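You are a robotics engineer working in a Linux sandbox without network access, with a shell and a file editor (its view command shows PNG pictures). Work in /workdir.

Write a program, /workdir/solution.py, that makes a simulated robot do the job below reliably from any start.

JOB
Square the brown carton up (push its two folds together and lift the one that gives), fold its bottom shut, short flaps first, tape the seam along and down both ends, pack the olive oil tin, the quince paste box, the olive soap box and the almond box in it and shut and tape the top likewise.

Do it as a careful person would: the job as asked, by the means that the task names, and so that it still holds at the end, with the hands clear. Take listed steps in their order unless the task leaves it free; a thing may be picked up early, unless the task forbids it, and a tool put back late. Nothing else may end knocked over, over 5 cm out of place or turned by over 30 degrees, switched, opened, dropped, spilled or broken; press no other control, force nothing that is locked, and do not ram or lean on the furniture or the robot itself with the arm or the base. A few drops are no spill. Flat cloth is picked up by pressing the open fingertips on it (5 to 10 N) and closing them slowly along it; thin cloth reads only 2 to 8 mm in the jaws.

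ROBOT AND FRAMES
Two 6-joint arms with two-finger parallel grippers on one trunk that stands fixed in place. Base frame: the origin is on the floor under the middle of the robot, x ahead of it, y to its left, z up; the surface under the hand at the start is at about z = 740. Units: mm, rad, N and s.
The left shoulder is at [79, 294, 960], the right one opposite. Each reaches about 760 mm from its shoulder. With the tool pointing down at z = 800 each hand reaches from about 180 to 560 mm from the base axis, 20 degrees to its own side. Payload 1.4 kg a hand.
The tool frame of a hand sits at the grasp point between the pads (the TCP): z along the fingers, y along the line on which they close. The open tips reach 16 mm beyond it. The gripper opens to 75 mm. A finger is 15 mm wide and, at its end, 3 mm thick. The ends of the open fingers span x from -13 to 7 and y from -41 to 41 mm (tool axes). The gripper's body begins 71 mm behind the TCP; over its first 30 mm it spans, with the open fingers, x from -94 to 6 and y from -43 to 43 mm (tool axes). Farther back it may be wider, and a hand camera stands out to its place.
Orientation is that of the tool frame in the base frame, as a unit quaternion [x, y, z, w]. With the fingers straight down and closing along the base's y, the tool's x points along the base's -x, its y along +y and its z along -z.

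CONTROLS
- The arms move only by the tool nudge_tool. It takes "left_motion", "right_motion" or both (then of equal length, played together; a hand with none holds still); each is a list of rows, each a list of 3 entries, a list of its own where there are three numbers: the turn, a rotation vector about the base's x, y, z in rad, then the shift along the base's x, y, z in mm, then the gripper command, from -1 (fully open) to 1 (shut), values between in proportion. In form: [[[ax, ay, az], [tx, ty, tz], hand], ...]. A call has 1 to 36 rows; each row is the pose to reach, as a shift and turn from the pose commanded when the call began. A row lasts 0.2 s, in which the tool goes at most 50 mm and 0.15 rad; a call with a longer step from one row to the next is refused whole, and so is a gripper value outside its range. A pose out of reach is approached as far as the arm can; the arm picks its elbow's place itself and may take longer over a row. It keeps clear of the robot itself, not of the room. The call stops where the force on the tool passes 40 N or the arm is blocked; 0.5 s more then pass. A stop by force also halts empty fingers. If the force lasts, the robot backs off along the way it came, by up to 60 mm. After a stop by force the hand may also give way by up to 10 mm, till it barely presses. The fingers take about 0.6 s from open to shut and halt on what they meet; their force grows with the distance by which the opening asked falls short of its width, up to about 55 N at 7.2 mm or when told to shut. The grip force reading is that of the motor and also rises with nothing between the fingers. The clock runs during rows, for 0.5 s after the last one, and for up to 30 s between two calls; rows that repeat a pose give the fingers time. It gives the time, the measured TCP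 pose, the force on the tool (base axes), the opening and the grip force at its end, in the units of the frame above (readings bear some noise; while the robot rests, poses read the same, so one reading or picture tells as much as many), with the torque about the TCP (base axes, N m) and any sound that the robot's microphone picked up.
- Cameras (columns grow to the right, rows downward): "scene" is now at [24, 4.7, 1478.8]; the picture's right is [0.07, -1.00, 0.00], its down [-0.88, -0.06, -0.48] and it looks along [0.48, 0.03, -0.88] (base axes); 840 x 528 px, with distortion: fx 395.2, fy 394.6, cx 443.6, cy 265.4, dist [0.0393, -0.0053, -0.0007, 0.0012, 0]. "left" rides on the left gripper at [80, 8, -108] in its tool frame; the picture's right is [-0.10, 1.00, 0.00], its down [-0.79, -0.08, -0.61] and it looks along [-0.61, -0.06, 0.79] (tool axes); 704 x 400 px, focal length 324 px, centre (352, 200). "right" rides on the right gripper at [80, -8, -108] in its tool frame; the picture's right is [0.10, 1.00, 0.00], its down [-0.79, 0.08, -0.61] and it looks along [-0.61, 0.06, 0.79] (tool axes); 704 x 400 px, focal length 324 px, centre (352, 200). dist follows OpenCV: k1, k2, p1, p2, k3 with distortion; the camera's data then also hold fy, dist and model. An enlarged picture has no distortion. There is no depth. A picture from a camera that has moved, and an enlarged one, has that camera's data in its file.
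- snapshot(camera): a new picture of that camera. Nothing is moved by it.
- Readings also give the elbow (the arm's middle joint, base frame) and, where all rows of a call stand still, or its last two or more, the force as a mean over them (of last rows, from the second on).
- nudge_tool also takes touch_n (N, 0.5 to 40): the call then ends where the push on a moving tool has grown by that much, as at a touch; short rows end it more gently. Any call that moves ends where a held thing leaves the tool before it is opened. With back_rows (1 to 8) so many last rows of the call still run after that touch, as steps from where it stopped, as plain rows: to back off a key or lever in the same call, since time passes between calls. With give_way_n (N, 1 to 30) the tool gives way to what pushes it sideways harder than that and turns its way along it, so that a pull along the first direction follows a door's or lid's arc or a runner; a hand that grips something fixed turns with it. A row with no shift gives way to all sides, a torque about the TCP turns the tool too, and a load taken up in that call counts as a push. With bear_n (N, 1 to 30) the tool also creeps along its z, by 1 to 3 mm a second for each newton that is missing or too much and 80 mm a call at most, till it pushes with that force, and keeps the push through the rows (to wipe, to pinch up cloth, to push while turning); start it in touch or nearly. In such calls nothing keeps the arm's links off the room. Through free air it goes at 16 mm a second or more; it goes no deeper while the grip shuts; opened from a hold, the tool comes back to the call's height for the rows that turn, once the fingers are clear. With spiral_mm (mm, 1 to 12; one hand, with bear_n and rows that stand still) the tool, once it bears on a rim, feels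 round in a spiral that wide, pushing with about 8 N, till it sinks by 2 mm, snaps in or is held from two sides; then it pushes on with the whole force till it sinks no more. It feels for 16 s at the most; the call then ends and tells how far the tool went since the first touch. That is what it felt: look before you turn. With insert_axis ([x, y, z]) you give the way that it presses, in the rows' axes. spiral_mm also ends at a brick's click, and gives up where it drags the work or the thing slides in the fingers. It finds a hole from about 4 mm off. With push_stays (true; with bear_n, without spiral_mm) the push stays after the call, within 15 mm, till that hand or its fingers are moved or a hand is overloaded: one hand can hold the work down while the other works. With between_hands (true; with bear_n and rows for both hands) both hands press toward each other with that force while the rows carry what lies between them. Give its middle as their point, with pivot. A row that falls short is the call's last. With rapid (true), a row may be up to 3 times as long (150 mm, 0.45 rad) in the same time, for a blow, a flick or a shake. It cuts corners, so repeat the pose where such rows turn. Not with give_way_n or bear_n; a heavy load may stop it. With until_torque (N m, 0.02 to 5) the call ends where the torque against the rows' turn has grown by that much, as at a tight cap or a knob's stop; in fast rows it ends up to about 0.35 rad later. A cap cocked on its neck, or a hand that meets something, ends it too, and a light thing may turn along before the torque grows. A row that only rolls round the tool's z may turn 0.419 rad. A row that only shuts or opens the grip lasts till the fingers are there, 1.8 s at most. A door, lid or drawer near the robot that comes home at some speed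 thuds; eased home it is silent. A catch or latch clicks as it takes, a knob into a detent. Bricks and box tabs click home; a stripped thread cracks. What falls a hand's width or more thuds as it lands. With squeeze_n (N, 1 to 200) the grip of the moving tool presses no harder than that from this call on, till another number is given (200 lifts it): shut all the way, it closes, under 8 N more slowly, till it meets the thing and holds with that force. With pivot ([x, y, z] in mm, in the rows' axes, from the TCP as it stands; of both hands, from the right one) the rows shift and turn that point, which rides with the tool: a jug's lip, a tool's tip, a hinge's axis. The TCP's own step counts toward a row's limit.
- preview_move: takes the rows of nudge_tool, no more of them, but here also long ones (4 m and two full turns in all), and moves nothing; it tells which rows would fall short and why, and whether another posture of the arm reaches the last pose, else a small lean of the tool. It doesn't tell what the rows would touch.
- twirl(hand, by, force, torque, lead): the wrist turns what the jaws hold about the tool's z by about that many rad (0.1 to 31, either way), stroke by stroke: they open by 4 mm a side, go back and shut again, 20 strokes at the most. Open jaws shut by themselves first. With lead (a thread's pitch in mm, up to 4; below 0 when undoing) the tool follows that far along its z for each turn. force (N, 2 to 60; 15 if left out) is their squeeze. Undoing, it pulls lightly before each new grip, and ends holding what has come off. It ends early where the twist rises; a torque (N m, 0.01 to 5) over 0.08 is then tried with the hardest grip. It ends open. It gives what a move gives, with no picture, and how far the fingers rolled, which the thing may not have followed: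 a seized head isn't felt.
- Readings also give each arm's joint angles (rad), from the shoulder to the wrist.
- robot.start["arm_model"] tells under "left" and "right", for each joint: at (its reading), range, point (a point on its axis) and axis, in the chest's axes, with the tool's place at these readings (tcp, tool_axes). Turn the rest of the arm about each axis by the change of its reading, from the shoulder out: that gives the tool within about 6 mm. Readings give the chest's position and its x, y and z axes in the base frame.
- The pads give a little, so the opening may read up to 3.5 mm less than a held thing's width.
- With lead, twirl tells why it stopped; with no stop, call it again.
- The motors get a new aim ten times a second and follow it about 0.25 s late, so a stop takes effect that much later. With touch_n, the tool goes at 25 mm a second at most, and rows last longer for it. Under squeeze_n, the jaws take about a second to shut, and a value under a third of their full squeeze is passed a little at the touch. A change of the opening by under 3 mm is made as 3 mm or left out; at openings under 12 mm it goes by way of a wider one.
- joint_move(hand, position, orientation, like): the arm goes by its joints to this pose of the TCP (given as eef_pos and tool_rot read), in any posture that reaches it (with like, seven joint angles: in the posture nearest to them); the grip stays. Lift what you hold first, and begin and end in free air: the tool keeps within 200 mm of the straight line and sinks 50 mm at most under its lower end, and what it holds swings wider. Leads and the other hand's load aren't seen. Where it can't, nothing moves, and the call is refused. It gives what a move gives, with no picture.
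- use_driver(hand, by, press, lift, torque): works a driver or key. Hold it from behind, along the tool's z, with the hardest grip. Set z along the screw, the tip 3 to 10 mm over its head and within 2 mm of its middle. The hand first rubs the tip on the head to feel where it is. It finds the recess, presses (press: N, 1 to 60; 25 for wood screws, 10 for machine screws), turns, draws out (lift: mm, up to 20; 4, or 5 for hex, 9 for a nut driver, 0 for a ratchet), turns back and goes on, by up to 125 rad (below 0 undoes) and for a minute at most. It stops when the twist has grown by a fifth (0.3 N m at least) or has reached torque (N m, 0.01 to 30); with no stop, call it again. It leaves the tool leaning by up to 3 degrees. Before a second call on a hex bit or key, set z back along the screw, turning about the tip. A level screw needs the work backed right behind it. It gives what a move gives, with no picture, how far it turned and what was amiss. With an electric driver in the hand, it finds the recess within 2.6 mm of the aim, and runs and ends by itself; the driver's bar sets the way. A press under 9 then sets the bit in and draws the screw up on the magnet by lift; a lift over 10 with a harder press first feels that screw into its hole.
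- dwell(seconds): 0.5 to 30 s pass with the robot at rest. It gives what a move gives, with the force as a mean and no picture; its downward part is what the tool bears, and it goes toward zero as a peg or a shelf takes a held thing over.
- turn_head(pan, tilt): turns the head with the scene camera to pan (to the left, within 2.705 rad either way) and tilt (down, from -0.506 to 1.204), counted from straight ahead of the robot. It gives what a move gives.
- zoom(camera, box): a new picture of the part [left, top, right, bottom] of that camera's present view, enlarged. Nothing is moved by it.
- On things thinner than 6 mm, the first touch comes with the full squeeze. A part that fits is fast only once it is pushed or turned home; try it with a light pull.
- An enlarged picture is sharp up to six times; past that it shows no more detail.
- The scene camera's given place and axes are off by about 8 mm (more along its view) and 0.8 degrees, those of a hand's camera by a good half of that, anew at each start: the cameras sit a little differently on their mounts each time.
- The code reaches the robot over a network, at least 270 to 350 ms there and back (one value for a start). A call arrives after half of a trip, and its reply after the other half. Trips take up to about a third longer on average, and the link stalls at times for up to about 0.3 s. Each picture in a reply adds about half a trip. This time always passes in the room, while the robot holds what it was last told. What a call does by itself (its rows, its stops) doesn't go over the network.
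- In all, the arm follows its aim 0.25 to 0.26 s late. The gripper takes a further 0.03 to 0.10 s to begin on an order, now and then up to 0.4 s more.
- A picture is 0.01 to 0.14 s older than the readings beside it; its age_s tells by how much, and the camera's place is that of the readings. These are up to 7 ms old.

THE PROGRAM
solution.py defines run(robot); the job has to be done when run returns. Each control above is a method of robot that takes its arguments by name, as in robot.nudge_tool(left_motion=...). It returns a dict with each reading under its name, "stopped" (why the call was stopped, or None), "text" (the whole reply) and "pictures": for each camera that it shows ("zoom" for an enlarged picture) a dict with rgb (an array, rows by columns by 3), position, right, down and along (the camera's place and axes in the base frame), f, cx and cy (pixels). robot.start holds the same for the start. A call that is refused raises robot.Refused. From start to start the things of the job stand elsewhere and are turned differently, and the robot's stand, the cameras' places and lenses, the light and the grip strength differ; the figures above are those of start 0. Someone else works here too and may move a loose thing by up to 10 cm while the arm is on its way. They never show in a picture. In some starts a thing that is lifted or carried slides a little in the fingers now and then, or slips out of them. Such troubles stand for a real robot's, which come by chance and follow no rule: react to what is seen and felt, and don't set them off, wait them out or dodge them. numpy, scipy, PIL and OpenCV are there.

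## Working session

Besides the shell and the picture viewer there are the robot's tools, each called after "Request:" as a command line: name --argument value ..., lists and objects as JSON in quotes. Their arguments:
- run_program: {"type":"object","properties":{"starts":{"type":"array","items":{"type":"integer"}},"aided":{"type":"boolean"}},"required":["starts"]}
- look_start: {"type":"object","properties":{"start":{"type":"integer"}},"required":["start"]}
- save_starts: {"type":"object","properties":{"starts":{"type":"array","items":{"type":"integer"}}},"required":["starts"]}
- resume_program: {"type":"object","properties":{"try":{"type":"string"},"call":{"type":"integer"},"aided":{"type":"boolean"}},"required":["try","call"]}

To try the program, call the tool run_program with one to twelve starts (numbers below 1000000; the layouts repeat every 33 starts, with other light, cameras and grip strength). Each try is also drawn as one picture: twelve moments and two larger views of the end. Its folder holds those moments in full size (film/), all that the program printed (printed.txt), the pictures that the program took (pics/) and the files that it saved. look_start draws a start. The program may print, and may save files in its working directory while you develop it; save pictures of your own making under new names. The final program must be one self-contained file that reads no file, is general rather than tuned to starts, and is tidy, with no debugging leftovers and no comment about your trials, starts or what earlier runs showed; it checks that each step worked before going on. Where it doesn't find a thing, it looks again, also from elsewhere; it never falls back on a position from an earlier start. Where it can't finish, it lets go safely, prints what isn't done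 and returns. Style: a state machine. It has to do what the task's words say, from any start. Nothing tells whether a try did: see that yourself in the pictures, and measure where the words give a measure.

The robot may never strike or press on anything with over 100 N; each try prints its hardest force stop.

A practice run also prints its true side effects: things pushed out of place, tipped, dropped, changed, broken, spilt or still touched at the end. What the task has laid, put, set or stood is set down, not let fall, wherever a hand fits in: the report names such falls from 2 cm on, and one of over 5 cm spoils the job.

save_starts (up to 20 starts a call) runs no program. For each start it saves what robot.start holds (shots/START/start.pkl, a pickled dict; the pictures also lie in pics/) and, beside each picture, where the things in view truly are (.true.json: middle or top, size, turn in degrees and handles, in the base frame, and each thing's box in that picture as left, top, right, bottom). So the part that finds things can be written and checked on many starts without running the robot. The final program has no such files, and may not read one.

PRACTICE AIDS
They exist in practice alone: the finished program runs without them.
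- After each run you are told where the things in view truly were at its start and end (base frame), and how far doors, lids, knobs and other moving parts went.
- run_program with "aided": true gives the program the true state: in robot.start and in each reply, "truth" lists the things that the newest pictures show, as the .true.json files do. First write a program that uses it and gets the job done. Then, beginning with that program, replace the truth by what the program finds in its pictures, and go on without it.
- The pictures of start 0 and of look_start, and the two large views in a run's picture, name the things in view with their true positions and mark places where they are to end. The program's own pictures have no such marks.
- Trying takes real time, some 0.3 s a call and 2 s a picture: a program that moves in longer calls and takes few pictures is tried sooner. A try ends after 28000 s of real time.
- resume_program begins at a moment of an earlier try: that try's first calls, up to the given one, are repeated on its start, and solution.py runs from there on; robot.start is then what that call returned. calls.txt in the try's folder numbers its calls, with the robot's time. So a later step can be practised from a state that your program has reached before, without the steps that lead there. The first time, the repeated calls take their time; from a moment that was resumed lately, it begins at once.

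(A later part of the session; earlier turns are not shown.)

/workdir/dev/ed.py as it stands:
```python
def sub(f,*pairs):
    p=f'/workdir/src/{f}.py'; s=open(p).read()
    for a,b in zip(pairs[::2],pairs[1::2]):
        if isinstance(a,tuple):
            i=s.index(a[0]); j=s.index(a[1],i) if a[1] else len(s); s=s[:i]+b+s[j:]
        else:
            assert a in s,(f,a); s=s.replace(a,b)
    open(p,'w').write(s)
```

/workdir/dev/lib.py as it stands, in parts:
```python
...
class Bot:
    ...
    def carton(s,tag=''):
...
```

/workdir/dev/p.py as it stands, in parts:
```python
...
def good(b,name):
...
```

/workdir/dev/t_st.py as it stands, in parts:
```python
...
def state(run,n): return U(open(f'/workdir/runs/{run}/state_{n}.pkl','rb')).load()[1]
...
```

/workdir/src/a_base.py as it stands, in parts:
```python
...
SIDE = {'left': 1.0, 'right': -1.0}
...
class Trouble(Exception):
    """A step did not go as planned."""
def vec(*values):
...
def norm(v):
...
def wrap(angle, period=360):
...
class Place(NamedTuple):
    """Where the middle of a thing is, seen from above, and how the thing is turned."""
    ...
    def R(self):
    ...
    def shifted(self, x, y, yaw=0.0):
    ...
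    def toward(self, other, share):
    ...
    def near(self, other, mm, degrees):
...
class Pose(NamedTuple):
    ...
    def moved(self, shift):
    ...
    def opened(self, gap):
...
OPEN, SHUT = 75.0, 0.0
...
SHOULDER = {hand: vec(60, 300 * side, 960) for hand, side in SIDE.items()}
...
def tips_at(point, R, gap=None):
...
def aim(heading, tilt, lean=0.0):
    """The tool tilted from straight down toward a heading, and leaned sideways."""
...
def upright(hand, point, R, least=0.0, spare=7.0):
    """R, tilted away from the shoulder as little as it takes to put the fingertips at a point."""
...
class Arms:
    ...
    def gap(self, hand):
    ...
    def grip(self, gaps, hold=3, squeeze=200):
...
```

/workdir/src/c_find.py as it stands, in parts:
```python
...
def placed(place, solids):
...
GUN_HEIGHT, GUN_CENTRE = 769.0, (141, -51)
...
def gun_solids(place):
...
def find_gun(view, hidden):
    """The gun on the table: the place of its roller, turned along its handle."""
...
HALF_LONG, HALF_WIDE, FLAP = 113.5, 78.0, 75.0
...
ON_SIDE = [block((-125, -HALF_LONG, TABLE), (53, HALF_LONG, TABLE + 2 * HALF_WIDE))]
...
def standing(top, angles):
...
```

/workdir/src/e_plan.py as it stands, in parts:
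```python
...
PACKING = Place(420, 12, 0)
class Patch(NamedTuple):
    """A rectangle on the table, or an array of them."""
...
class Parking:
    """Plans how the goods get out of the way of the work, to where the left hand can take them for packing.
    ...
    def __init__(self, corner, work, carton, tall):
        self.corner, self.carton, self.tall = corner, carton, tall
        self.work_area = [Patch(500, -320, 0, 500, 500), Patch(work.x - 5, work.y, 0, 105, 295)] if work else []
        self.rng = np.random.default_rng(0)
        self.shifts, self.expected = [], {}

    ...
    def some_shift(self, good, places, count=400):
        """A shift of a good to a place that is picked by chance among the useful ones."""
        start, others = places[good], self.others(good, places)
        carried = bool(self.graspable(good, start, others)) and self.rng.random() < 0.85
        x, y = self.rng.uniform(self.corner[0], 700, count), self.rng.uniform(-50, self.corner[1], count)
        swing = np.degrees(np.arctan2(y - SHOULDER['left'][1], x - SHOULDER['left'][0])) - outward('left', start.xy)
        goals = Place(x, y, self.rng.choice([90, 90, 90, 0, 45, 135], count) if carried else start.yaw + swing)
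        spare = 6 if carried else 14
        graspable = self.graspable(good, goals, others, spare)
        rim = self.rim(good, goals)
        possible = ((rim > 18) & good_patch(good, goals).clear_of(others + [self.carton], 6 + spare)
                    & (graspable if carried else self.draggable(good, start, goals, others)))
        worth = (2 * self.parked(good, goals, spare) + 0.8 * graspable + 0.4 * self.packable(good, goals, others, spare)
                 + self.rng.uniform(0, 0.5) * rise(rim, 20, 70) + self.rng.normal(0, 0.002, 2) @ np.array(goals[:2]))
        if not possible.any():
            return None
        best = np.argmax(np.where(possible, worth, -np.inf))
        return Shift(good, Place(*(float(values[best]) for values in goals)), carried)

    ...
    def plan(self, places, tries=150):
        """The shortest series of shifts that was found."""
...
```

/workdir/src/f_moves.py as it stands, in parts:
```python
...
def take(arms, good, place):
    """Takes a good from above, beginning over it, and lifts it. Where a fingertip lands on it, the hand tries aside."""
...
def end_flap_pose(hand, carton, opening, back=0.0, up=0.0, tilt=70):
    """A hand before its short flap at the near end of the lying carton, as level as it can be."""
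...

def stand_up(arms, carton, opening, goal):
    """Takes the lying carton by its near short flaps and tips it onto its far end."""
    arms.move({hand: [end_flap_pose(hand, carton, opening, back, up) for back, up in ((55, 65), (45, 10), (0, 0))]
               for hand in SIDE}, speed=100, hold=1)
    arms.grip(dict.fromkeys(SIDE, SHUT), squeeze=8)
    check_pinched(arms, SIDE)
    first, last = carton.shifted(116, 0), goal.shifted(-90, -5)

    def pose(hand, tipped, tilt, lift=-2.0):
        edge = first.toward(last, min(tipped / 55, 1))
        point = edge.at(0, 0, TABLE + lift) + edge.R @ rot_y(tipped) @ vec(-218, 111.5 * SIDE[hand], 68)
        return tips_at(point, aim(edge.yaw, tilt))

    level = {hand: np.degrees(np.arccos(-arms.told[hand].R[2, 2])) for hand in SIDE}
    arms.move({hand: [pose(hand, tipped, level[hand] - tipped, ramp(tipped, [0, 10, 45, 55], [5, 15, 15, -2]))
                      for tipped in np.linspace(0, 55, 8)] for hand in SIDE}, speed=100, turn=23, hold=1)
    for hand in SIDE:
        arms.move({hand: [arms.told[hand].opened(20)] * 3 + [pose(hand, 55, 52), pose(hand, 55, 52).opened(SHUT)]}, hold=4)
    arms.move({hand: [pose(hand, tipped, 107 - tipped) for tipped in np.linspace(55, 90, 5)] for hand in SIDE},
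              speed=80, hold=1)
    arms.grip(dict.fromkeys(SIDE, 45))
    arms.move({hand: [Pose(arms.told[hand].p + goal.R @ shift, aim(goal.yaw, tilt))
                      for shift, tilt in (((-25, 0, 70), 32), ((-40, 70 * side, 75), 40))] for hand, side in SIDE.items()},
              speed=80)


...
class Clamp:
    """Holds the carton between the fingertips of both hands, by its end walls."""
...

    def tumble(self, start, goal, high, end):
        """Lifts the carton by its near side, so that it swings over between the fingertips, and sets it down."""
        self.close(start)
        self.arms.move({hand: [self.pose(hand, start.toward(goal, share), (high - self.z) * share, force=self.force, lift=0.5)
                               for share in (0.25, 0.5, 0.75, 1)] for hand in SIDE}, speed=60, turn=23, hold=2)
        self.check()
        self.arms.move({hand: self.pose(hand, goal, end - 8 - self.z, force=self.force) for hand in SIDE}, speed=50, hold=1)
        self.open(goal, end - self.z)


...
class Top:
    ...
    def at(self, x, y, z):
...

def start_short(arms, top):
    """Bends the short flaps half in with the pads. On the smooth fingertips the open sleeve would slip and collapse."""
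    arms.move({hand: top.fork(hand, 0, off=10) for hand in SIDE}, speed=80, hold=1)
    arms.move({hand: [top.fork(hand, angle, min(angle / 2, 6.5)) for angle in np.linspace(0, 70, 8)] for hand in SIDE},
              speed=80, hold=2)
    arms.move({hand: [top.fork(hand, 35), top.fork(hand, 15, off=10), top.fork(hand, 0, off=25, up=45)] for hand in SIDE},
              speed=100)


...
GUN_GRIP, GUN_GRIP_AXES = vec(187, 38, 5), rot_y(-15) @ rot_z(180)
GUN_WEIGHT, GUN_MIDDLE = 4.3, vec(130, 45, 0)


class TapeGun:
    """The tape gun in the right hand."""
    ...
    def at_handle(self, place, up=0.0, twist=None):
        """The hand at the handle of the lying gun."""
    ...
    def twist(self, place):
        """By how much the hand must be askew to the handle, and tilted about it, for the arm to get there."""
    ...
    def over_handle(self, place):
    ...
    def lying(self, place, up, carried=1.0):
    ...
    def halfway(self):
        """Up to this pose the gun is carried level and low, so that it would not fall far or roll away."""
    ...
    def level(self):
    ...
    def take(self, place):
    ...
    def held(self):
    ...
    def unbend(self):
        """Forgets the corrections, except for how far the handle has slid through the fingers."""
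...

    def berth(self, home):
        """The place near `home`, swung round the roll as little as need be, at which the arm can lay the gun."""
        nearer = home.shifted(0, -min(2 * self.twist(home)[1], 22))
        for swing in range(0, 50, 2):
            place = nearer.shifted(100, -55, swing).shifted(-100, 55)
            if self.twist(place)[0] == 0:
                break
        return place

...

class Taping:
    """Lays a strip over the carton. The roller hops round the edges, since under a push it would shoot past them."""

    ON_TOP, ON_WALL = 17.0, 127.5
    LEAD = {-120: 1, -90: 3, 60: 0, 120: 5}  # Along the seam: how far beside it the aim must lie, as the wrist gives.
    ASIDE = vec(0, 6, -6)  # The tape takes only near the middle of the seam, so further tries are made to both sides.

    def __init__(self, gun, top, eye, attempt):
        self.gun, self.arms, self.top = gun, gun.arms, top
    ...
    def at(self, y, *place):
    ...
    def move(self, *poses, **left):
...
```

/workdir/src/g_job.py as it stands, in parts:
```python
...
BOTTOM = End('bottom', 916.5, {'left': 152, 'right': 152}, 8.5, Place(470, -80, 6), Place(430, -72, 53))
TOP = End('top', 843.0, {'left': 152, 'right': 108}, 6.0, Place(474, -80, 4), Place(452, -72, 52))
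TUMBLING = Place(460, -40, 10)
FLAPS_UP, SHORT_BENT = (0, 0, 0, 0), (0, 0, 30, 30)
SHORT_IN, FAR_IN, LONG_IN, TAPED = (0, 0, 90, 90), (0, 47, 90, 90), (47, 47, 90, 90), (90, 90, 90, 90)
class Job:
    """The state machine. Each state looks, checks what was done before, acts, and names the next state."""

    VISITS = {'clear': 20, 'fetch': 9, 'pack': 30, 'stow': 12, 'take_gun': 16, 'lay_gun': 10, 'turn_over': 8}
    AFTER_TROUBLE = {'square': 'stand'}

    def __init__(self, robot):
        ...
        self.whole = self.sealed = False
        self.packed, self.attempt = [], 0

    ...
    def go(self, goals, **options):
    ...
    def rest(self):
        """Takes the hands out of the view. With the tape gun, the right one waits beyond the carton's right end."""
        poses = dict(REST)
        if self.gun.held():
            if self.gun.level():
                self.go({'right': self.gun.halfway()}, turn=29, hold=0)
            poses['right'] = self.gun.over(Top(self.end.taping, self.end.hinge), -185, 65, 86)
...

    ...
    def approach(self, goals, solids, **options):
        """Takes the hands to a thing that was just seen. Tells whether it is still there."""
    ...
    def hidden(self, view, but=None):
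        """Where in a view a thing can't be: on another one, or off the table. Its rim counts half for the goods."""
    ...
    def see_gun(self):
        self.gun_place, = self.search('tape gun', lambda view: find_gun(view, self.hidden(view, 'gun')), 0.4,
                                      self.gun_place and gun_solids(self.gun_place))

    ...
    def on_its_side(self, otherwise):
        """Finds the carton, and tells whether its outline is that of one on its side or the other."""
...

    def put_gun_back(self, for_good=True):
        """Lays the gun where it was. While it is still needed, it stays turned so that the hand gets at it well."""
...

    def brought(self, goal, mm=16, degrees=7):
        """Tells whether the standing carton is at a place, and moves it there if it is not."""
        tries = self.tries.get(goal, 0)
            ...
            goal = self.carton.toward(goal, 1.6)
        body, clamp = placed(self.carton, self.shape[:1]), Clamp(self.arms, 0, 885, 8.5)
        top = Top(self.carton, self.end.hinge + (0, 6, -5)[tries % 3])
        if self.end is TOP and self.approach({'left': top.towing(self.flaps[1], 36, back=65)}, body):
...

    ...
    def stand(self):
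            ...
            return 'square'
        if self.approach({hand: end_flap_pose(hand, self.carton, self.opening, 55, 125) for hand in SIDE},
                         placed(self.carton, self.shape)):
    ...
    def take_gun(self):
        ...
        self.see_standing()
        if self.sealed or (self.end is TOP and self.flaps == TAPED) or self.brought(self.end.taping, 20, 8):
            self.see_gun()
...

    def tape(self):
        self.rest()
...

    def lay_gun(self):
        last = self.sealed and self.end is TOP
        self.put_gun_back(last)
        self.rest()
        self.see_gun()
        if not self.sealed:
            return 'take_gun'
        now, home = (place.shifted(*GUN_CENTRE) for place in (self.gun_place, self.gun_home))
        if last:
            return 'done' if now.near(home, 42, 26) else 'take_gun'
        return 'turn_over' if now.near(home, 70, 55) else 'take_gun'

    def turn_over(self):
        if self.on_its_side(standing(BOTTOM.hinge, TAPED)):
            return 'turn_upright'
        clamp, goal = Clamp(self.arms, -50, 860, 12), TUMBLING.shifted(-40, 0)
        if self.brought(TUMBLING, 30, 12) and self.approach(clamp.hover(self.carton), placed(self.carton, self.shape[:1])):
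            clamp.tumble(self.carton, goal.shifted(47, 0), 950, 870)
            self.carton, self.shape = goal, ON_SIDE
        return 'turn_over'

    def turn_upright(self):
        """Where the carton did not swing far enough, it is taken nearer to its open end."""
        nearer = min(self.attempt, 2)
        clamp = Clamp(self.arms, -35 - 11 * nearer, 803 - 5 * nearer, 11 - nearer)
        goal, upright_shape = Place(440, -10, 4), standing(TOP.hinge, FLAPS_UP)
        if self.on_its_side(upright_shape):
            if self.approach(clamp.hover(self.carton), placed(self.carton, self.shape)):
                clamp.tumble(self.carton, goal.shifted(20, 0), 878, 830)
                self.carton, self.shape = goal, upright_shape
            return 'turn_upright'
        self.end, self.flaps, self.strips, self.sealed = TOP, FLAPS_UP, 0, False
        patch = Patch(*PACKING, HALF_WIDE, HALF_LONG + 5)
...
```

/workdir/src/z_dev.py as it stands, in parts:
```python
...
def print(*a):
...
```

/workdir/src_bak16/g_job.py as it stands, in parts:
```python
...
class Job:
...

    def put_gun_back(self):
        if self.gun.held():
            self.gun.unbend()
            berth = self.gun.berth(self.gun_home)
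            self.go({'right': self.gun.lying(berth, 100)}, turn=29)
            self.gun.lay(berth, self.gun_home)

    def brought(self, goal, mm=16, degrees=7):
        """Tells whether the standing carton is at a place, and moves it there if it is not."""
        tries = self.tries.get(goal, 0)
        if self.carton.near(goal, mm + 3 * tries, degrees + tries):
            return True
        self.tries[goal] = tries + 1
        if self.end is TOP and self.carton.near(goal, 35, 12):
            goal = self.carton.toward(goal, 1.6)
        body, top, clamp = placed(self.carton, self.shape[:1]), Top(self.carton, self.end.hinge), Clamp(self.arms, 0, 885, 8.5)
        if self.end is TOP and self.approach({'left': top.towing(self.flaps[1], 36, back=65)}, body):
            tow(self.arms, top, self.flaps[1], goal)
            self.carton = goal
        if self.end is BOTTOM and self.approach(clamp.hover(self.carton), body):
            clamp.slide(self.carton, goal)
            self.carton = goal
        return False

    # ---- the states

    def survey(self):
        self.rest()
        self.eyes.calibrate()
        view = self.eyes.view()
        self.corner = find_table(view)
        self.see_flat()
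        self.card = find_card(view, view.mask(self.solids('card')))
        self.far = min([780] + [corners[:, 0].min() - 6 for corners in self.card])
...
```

```bash
cd /workdir/dev; python3 - <<'EOF'
from ed import sub
sub('f_moves',
"""def stand_up(arms, carton, opening, goal):
    \"\"\"Takes the lying carton by its near short flaps and tips it onto its far end.\"\"\"
""","""def stand_up(arms, carton, opening, depth, goal):
    \"\"\"Takes the lying carton by its near short flaps and tips it onto its far end, which lies at a depth.\"\"\"
""","first, last = carton.shifted(116, 0), goal.shifted(-90, -5)","first, last = carton.shifted(depth - 9, 0), goal.shifted(-90, -5)",
"vec(-218, 111.5 * SIDE[hand], 68)","vec(-93 - depth, 111.5 * SIDE[hand], 68)",
"""GUN_WEIGHT, GUN_MIDDLE = 4.3, vec(130, 45, 0)
""","""GUN_WEIGHT, GUN_MIDDLE = 4.3, vec(130, 45, 0)
HANDY = Place(650, -599, 202)  # A place at which the arm gets at the lying gun well.
""",
("    def berth(self, home):","class Taping"),'''    def awkward(self, place):
        skew, tilt = self.twist(place)
        return skew > 38 or tilt > 25

    def berth(self, home):
        """The place near `home`, swung round the roll as little as need be, at which the arm can lay the gun."""
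        if not self.awkward(home):
            nearer = home.shifted(0, -min(2 * self.twist(home)[1], 22))
            for swing in range(0, 50, 2):
                place = nearer.shifted(100, -55, swing).shifted(-100, 55)
                if self.twist(place)[0] == 0:
                    return place
        return HANDY

    def lay(self, place):
        arms, tilt = self.arms, self.twist(place)[1]
        arms.move({'right': [self.lying(place, tilt + 10), self.lying(place, tilt - 6, 0)]}, speed=80, hold=1)
        arms.move({'right': self.at_handle(place).opened(42)}, speed=40, hold=2)
        arms.grip({'right': OPEN - 0.6 * tilt}, hold=2)
        arms.move({'right': [self.at_handle(place, 15), self.at_handle(place, 90)]}, speed=100)
        self.grip = GUN_GRIP


class GunSlide:
    """Slides the lying gun by the end of its handle. Turned round like this, the hand reaches farther."""

    END = (255, -38, GUN_HEIGHT - 9)

    def __init__(self, arms, start, goal):
        self.arms, self.start = arms, start
        self.goal = goal._replace(yaw=start.yaw + wrap(goal.yaw - start.yaw))
        far = max(start, goal, key=lambda place: norm(place.at(*self.END) - SHOULDER['right']))
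        self.R = far.R.T @ upright('right', far.at(*self.END), aim(far.yaw + 180, 38), spare=5)

    def pose(self, share, off=0.0, gap=62):
        place = self.start.toward(self.goal, share)
        return tips_at(place.at(*self.END) + place.R @ (Z - self.R[:, 2]) * off / 2, place.R @ self.R, gap)

    def hover(self):
        return self.pose(0, 85)

    def run(self):
        arms = self.arms
        arms.move({'right': self.pose(0, 35)}, speed=100, hold=1)
        lag = arms.lag('right')
        arms.move({'right': self.pose(0).moved(lag)}, speed=60, hold=1)
        arms.grip({'right': 10}, hold=4)
        if not 17 < arms.gap('right') < 38:
            raise Trouble('the tape gun is not between the fingers')
        arms.move({'right': [self.pose(share, 2, 10).moved(lag) for share in np.linspace(0, 1, 5)]}, speed=70, turn=20, hold=1)
        short = (self.pose(1).p - arms.pose('right').p) * (1, 1, 0)
        arms.move({'right': arms.told['right'].moved(np.clip(short, -20, 20))}, speed=50, hold=1)
        arms.move({'right': self.pose(1).moved(lag)}, hold=3)
        arms.move({'right': self.pose(1, 85)}, speed=100)


''')
sub('g_job',
"TUMBLING = Place(460, -40, 10)\n","TUMBLING, LYING = Place(460, -40, 10), Place(505, -35, 3)\n",
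("    def put_gun_back(self","    def brought("),'''    def put_gun_back(self):
        """Lays the gun down, near where it was and turned so that the hand gets at it well."""
        if self.gun.held():
            self.gun.unbend()
            berth = self.gun.berth(self.gun_home)
            if not self.gun.level():
                self.go({'right': self.gun.halfway()}, turn=29, hold=0)
            self.go({'right': self.gun.lying(berth, 80)}, turn=29)
            self.gun.lay(berth)
            self.gun_place = berth

    def reach_gun(self, pose):
        there = self.approach({'right': pose}, gun_solids(self.gun_place)[:1])
        if there:
            self.gun_home = self.gun_home or self.gun_place
        return there

    def slide_gun(self, goal):
        slide = GunSlide(self.arms, self.gun_place, goal)
        if self.reach_gun(slide.hover()):
            slide.run()
            self.gun_place = goal

    def stood_up(self, opening, goal, shape):
        """Stands the lying carton on its far end, unless it was moved meanwhile."""
        hover = {hand: end_flap_pose(hand, self.carton, opening, 55, 125) for hand in SIDE}
        there = self.approach(hover, placed(self.carton, self.shape))
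        if there:
            stand_up(self.arms, self.carton, opening, self.shape[0][:, 0].max(), goal)
            self.carton, self.shape = goal, shape
        return there

''',
'"""Tells whether the standing carton is at a place','"""Tells whether the carton is at a place',
"""        body, clamp = placed(self.carton, self.shape[:1]), Clamp(self.arms, 0, 885, 8.5)
""","""        body, clamp = placed(self.carton, self.shape[:1]), Clamp(self.arms, 0, 835 if goal is LYING else 885, 8.5)
""",
("        if self.approach({hand: end_flap_pose(","    def start_short("),"""        return 'start_short' if self.stood_up(self.opening, BOTTOM.folding, standing(BOTTOM.hinge, FLAPS_UP)) else 'stand'

""",
("        if self.sealed or (self.end is TOP and self.flaps == TAPED)","    def tape(self)"),"""        if (self.end is TOP and self.flaps == TAPED) or self.brought(self.end.taping, 20, 8):
            self.see_gun()
            if self.gun.awkward(self.gun_place):
                self.slide_gun(HANDY)
            elif self.reach_gun(self.gun.over_handle(self.gun_place)):
                self.gun.take(self.gun_place)
        return 'take_gun'

""",
"""        if self.gun.held():
            return 'lay_gun' if self.sealed else 'tape'
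""","""        if self.gun.held():
            return 'tape'
""",
("    def lay_gun(self):","        self.end, self.flaps, self.strips, self.sealed = TOP"),'''    def lay_gun(self):
        """While the gun is still needed it only has to be out of the way. In the end it goes back to its place."""
        self.put_gun_back()
        self.rest()
        self.see_gun()
        if not self.sealed:
            return 'take_gun'
        goal, mm, degrees = (self.gun_home, 32, 20) if self.end is TOP else (self.gun.berth(self.gun_home), 70, 55)
        if self.gun_place.shifted(*GUN_CENTRE).near(goal.shifted(*GUN_CENTRE), mm + self.attempt, degrees + self.attempt):
            return 'done' if self.end is TOP else 'turn_over'
        self.slide_gun(goal)
        return 'lay_gun'

    def turn_over(self):
        """Where the carton did not swing far enough, it is taken nearer to its edge."""
        if self.on_its_side(standing(BOTTOM.hinge, TAPED)):
            return 'turn_upright'
        clamp = Clamp(self.arms, max(-45 - 4 * self.tumbles, -53), 860, 12)
        if self.brought(TUMBLING, 30, 12) and self.approach(clamp.hover(self.carton), placed(self.carton, self.shape[:1])):
            self.tumbles += 1
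            clamp.tumble(self.carton, LYING.shifted(42, 0))
            self.carton, self.shape = LYING, ON_SIDE
        return 'turn_over'

    def turn_upright(self):
        upright_shape = standing(TOP.hinge, FLAPS_UP)
        if self.on_its_side(upright_shape):
            if self.brought(LYING, 30, 10):
                self.stood_up(90, PACKING.shifted(8, 0), upright_shape)
            return 'turn_upright'
''',"self.packed, self.attempt = [], 0","self.packed, self.attempt, self.tumbles = [], 0, 0",
"'turn_over': 8}","'turn_over': 8, 'turn_upright': 8}",
"find_gun(view, self.hidden(view, 'gun')), 0.4,","find_gun(view, self.hidden(view, 'gun')), 0.25,")
sub('f_moves',"    def tumble(self, start, goal, high, end):","    def tumble(self, start, goal, high=950, end=870):")
sub('e_plan',"""        self.rng = np.random""","""        self.right = -50 if work else 165  # Behind the standing carton a good would be out of sight.
        self.rng = np.random""","self.rng.uniform(-50, self.corner[1], count)","self.rng.uniform(self.right, self.corner[1], count)")
EOF
ls *.py | tr '\n' ' '; python3 - <<'EOF'
from t_st import *
g=TapeGun(None); print(vec(*HANDY.shifted(141,-51,-180)),g.twist(HANDY))
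s=state('167_start100',368); patch=Patch(*PACKING,HALF_WIDE,HALF_LONG+5)
for seed in range(4):
    P=Parking(s['corner'],None,patch,[patch]); P.rng=np.random.default_rng(seed); t=time.time()
    try: print([(x.good.name[:6],x.carried,vec(*x.goal).round()) for x in P.plan(s['goods'])],round(time.time()-t,1))
    except Trouble as e: print(e)
EOF
```

```text
allsrc.py camerr.py col.py dry.py dtrace.py e1.py e2.py e3.py e4.py e5.py ed.py etrace.py fake.py ftrace.py g.py g1.py gtrace.py guard.py h.py head.py k1.py kin.py lay.py lib.py lookend.py ltrace.py many.py p.py peek.py reach1.py scan.py sim.py strace.py sweep.py t.py t1.py t2.py t_b.py t_b2.py t_c.py t_cage.py t_cal.py t_card.py t_col.py t_defl.py t_defl2.py t_dry.py t_false.py t_find.py t_good.py t_gun.py t_hue.py t_k.py t_lean.py t_mask.py t_p.py t_plan.py t_r.py t_reach.py t_roller.py t_roller2.py t_roller3.py t_spot.py t_st.py t_stow.py t_sun.py t_tin.py t_tin2.py t_tin3.py t_top.py t_twist.py th.py tips.py tp.py tp2.py trace.py tstep.py ttrace.py vis.py x.py x_slip.py [ 500.2 -604.5   22. ] (0, 0)
[('almond', True, array([422., 213.,   0.])), ('quince', False, array([689., 165.,  -2.])), ('quince', False, array([650., 242.,   4.])), ('quince', False, array([681., 178.,  -1.])), ('quince', False, array([692., 212.,   2.])), ('olive ', True, array([438., 295.,   0.])), ('quince', False, array([554., 265.,   6.]))] 3.2
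[('quince', False, array([698., 247.,   5.])), ('olive ', True, array([549., 191., 135.])), ('quince', False, array([698., 292.,   9.])), ('quince', False, array([674., 240.,   4.])), ('quince', False, array([696., 211.,   2.])), ('quince', False, array([696., 258.,   6.])), ('quince', False, array([484., 292.,   9.]))] 3.5
[('quince', False, array([681., 227.,   3.])), ('quince', False, array([667., 167.,  -2.])), ('olive ', True, array([463., 243.,  90.])), ('quince', False, array([616., 241.,   4.])), ('quince', False, array([565., 243.,   4.])), ('quince', True, array([551., 246.,   0.]))] 4.1
[('quince', False, array([681., 166.,  -2.])), ('olive ', True, array([461., 210.,   0.])), ('quince', False, array([547., 291.,   9.]))] 1.8
```

```bash
cd /workdir; ls; cat dv; cat mk; wc -l src/*.py; cat src/z_dev.py
```

```text
__pycache__
cm
dev
dv
ft
lg
m.png
m1.png
m2.png
mk
mk.sh
montage.py
pics
pm
runs
sh
shots
solution.py
src
src_bak16
src_bak17
src_bak18
src_bak19
src_bak20
start0
tl
zc
zs
#!/bin/bash
# dv [stop state] [run call [state]]: builds the practice program
cd /workdir; r=""; [ -n "$2" ] && r=$(ls -d /workdir/runs/$2* | head -1)
cat src/{a_base,b_pic,c_find,d_eyes,e_plan,f_moves,g_job,z_dev}.py > solution.py
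echo "STOP='$1'; RESUME=('$r',${3:-0},'$4'); FIX=${FIX:-1}; TROUBLES=${TR:-1}" >> solution.py; python3 -m py_compile solution.py
#!/bin/bash
# usage: mk parts...   builds solution.py from src
cd /workdir
( for f in "$@"; do cat src/$f.py; done ) > solution.py
python3 -m py_compile solution.py
   356 src/a_base.py
    60 src/b_pic.py
   363 src/c_find.py
    90 src/d_eyes.py
   164 src/e_plan.py
   850 src/f_moves.py
   499 src/g_job.py
    11 src/x_cal.py
   106 src/z_dev.py
  2499 total


import sys, builtins, pickle, json, io, traceback
np.set_printoptions(suppress=True,precision=1,linewidth=200)
def print(*a):
    with open('log.txt','a') as f: builtins.print(*a,file=f)
class Halt(BaseException): pass
class Spy:
    def __init__(s,robot): s._r=robot; s.start=robot.start; s.Refused=robot.Refused; s.n=0; s.truth={}; s.tag=''; s.t=0; s.job=None; s.all={}
    def __getattr__(s,name):
        f=getattr(s._r,name)
        def call(**k):
            s.n+=1; r=f(**k); s.t=r.get('t',s.t)
            if name in('snapshot','zoom'):
                tr=r.get('truth',[]); tr=tr if isinstance(tr,list) else tr.get('things',[])
                s.truth={t['name']:t for t in tr}; s.all.update(s.truth); j=s.job
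                with open('shots.jsonl','a') as o: o.write(json.dumps(dict(n=s.n,tag=s.tag,end=j.end.name,mount=j.eyes.mount.tolist(),white=None if j.eyes.white is None else j.eyes.white.tolist(),truth=s.truth,carton=j.carton and list(map(float,j.carton)),poses={h:[j.arms.pose(h).p.tolist(),j.arms.pose(h).R.tolist()] for h in SIDE}))+'\n')
            elif name!='turn_head':
                ex=[l[:110] if 'reach' not in l else l[:260] for l in r['text'].split('\n') if l and not l.startswith(('stops so','t:','left_','right_','chest','head pan','left joints','right joints'))]
                if ex: print('   >>',s.n,*ex)
            return r
        return call
class P_(pickle.Pickler):
    def persistent_id(s,o):
        if isinstance(o,Spy): return 'spy'
        if isinstance(o,type) and globals().get(o.__name__) is o and o.__module__==__name__: return o.__name__
        if o is BOTTOM: return 'BOTTOM'
        if o is TOP: return 'TOP'
def true_carton(T):
    f=T.get('brown carton')
    if not f: return None
    p=Place(*f['centre'][:2],wrap(f['yaw']+90)); z=f['centre'][2]
    w=rot_z(p.yaw)@X; p=p._replace(yaw=wrap(p.yaw,180))
    if z<760: return Place(p.x,p.y,wrap(f['yaw']+90)) if abs(f['tilt'])<45 and 'flat' in T else p
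    if z>880: return p
    return p.shifted(76.7 if z>840 else -76.7,0)
def flaps(T): return ' '.join(''.join(w[0] for w in n.split()[2:])+f"={t['now']:.0f}" for n,t in sorted(T.items()) if 'now' in t and 'carton' in n)
class Dev(Job):
    same=0
    def step(s,state):
        spy=s.arms.robot; spy.tag=state
        with open(f'state_{spy.n}.pkl','wb') as f: P_(f).dump((state,s.__dict__,spy.all))
        print(f'[{spy.n} t{spy.t:.0f}]',state)
        if STOP and STOP==state+(':'+s.end.name)*(':' in STOP) and spy.n>RESUME[1]: s.rest(); s.eyes.close_up(np.concatenate(placed(s.carton,s.shape))); print('   ',true_carton(spy.truth) and vec(*true_carton(spy.truth)),flaps(spy.truth)); return 'done'
        s.same=s.same+1 if getattr(s,'prev',0)==(state,len(s.goods)) else 0; s.prev=state,len(s.goods)
        if s.same>(12 if state=='clear' else 5): raise Halt('loop')
        if s.resumed: state,s.resumed=s.resumed,None; return state
        try: return super().step(state)
        except Exception as e:
            if not isinstance(e,Trouble): print('Error',traceback.format_exc()[-500:])
            raise
    def let_go(s):
        super().let_go(); s.troubles=getattr(s,'troubles',0)+1
        if s.troubles>=TROUBLES: s.eyes.view(); raise Halt('troubles')
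    def search(s,name,finder,least,around=None):
        def f(v):
            r=finder(v); s.grade=r[0]
            if r[0]<=least: print('    low grade',name,round(r[0],2),r[1] and vec(*r[1]))
            return r
        return super().search(name,f,least,around)
    def cmp(s,name,est,tr,extra='',always=True,per=180):
        if tr is None: print('   ',name,vec(*est),'no truth'); return est
        e=vec(est.x-tr.x,est.y-tr.y,wrap(est.yaw-tr.yaw,per)); bad=norm(e[:2])>8 or abs(e[2])>5
        if always or bad: print('   ',name,vec(*tr).round(),'err',e,f'g{s.grade:.2f}',extra,'BAD'*bool(bad))
        return tr if FIX and (norm(e[:2])>10 or abs(e[2])>8) else est
    def see_flat(s):
        super().see_flat(); t=s.arms.robot.truth.get('brown carton')
        s.carton=s.cmp('flat',s.carton,t and Place(*t['centre'][:2],t['yaw']).shifted(75,0,90),per=360)
    def see_good(s,g,view=None):
        s.grade=0; super().see_good(g,view); t=s.arms.robot.truth.get(g.name)
        if t: s.goods[g]=s.cmp(g.name,s.goods[g],Place(*t['centre'][:2],t['yaw']),f"tilt{t['tilt']}",False)
    def see_carton(s,*a):
        v=super().see_carton(*a); T=s.arms.robot.truth; s.carton=s.cmp('carton',s.carton,true_carton(T),f"{v if len(v) else ''} t{T.get('brown carton',{}).get('tilt')} {flaps(T)}"); return v
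    def on_its_side(s,o):
        v=super().on_its_side(o); T=s.arms.robot.truth; print('    side' if v else '    not side',vec(*s.carton).round(),f'g{s.grade:.2f}',T.get('brown carton',{}).get('centre'),true_carton(T) and vec(*true_carton(T)).round()); return v
    def see_gun(s):
        super().see_gun(); t=s.arms.robot.truth.get('green tape gun')
        s.cmp('gun',s.gun_place.shifted(141,-51,-180),t and Place(*t['centre'][:2],t['yaw']),f"tilt{t and t['tilt']}")
    def shift_good(s,sh):
        print('    shift',sh.good.name,'carry' if sh.carried else 'drag',vec(*s.goods[sh.good]).round(),vec(*sh.goal).round()); super().shift_good(sh)
    def approach(s,*a,**k):
        r=super().approach(*a,**k)
        if not r: print('    moved!',s.arms.robot.n)
        return r
    def true_roller(s):
        r,G=s.gun.felt(); g=s.arms.robot.truth.get('green tape gun')
        if not g: return None
        psi=bearing(G[:,2])+90; t=rot_z(psi)@X; d=vec(*g['handles'][0])-g['centre']; al=bearing((d@t,d[2]))+8.7
        G2=rot(t,90-g['tilt'])@rot_z(psi-90)@rot_x(al)@np.roll(np.eye(3),1,0); true=vec(*g['centre'])-G2@vec(137,55,0)
        print('    roller off',(true-r)@s.carton.R,'slope',round(al),'tilt',g['tilt']); return true
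    def see_roller(s):
        r=super().see_roller(); t=s.true_roller()
        if r is None: print('    no roller')
        elif t is not None:
            e=r-t; ray=unit(t-s.eyes.last.eye); print('    roller err',e@s.carton.R,'across',(e-ray*(e@ray))@s.carton.R)
        return r
def run(robot):
    spy=Spy(robot)
    if RESUME[0]:
        class U(pickle.Unpickler):
            def persistent_load(s,k): return spy if k=='spy' else globals()[k]
        state,d,spy.all=U(open(f'{RESUME[0]}/state_{RESUME[1]}.pkl','rb')).load(); job=Dev.__new__(Dev); job.__dict__={**Job(spy).__dict__,**d}; job.resumed=RESUME[2] or state; job.arms.__dict__.pop('heard',0); job.arms.sounds=set(); job.gun.grip=job.gun.grip if job.gun.held() else GUN_GRIP; spy.n=RESUME[1]
    else: job=Dev(spy); job.resumed=None
    spy.job=job
    try: job.run()
    except (Exception,Halt): print(traceback.format_exc()[-(600,60)[isinstance(sys.exc_info()[1],Halt)]:])
```

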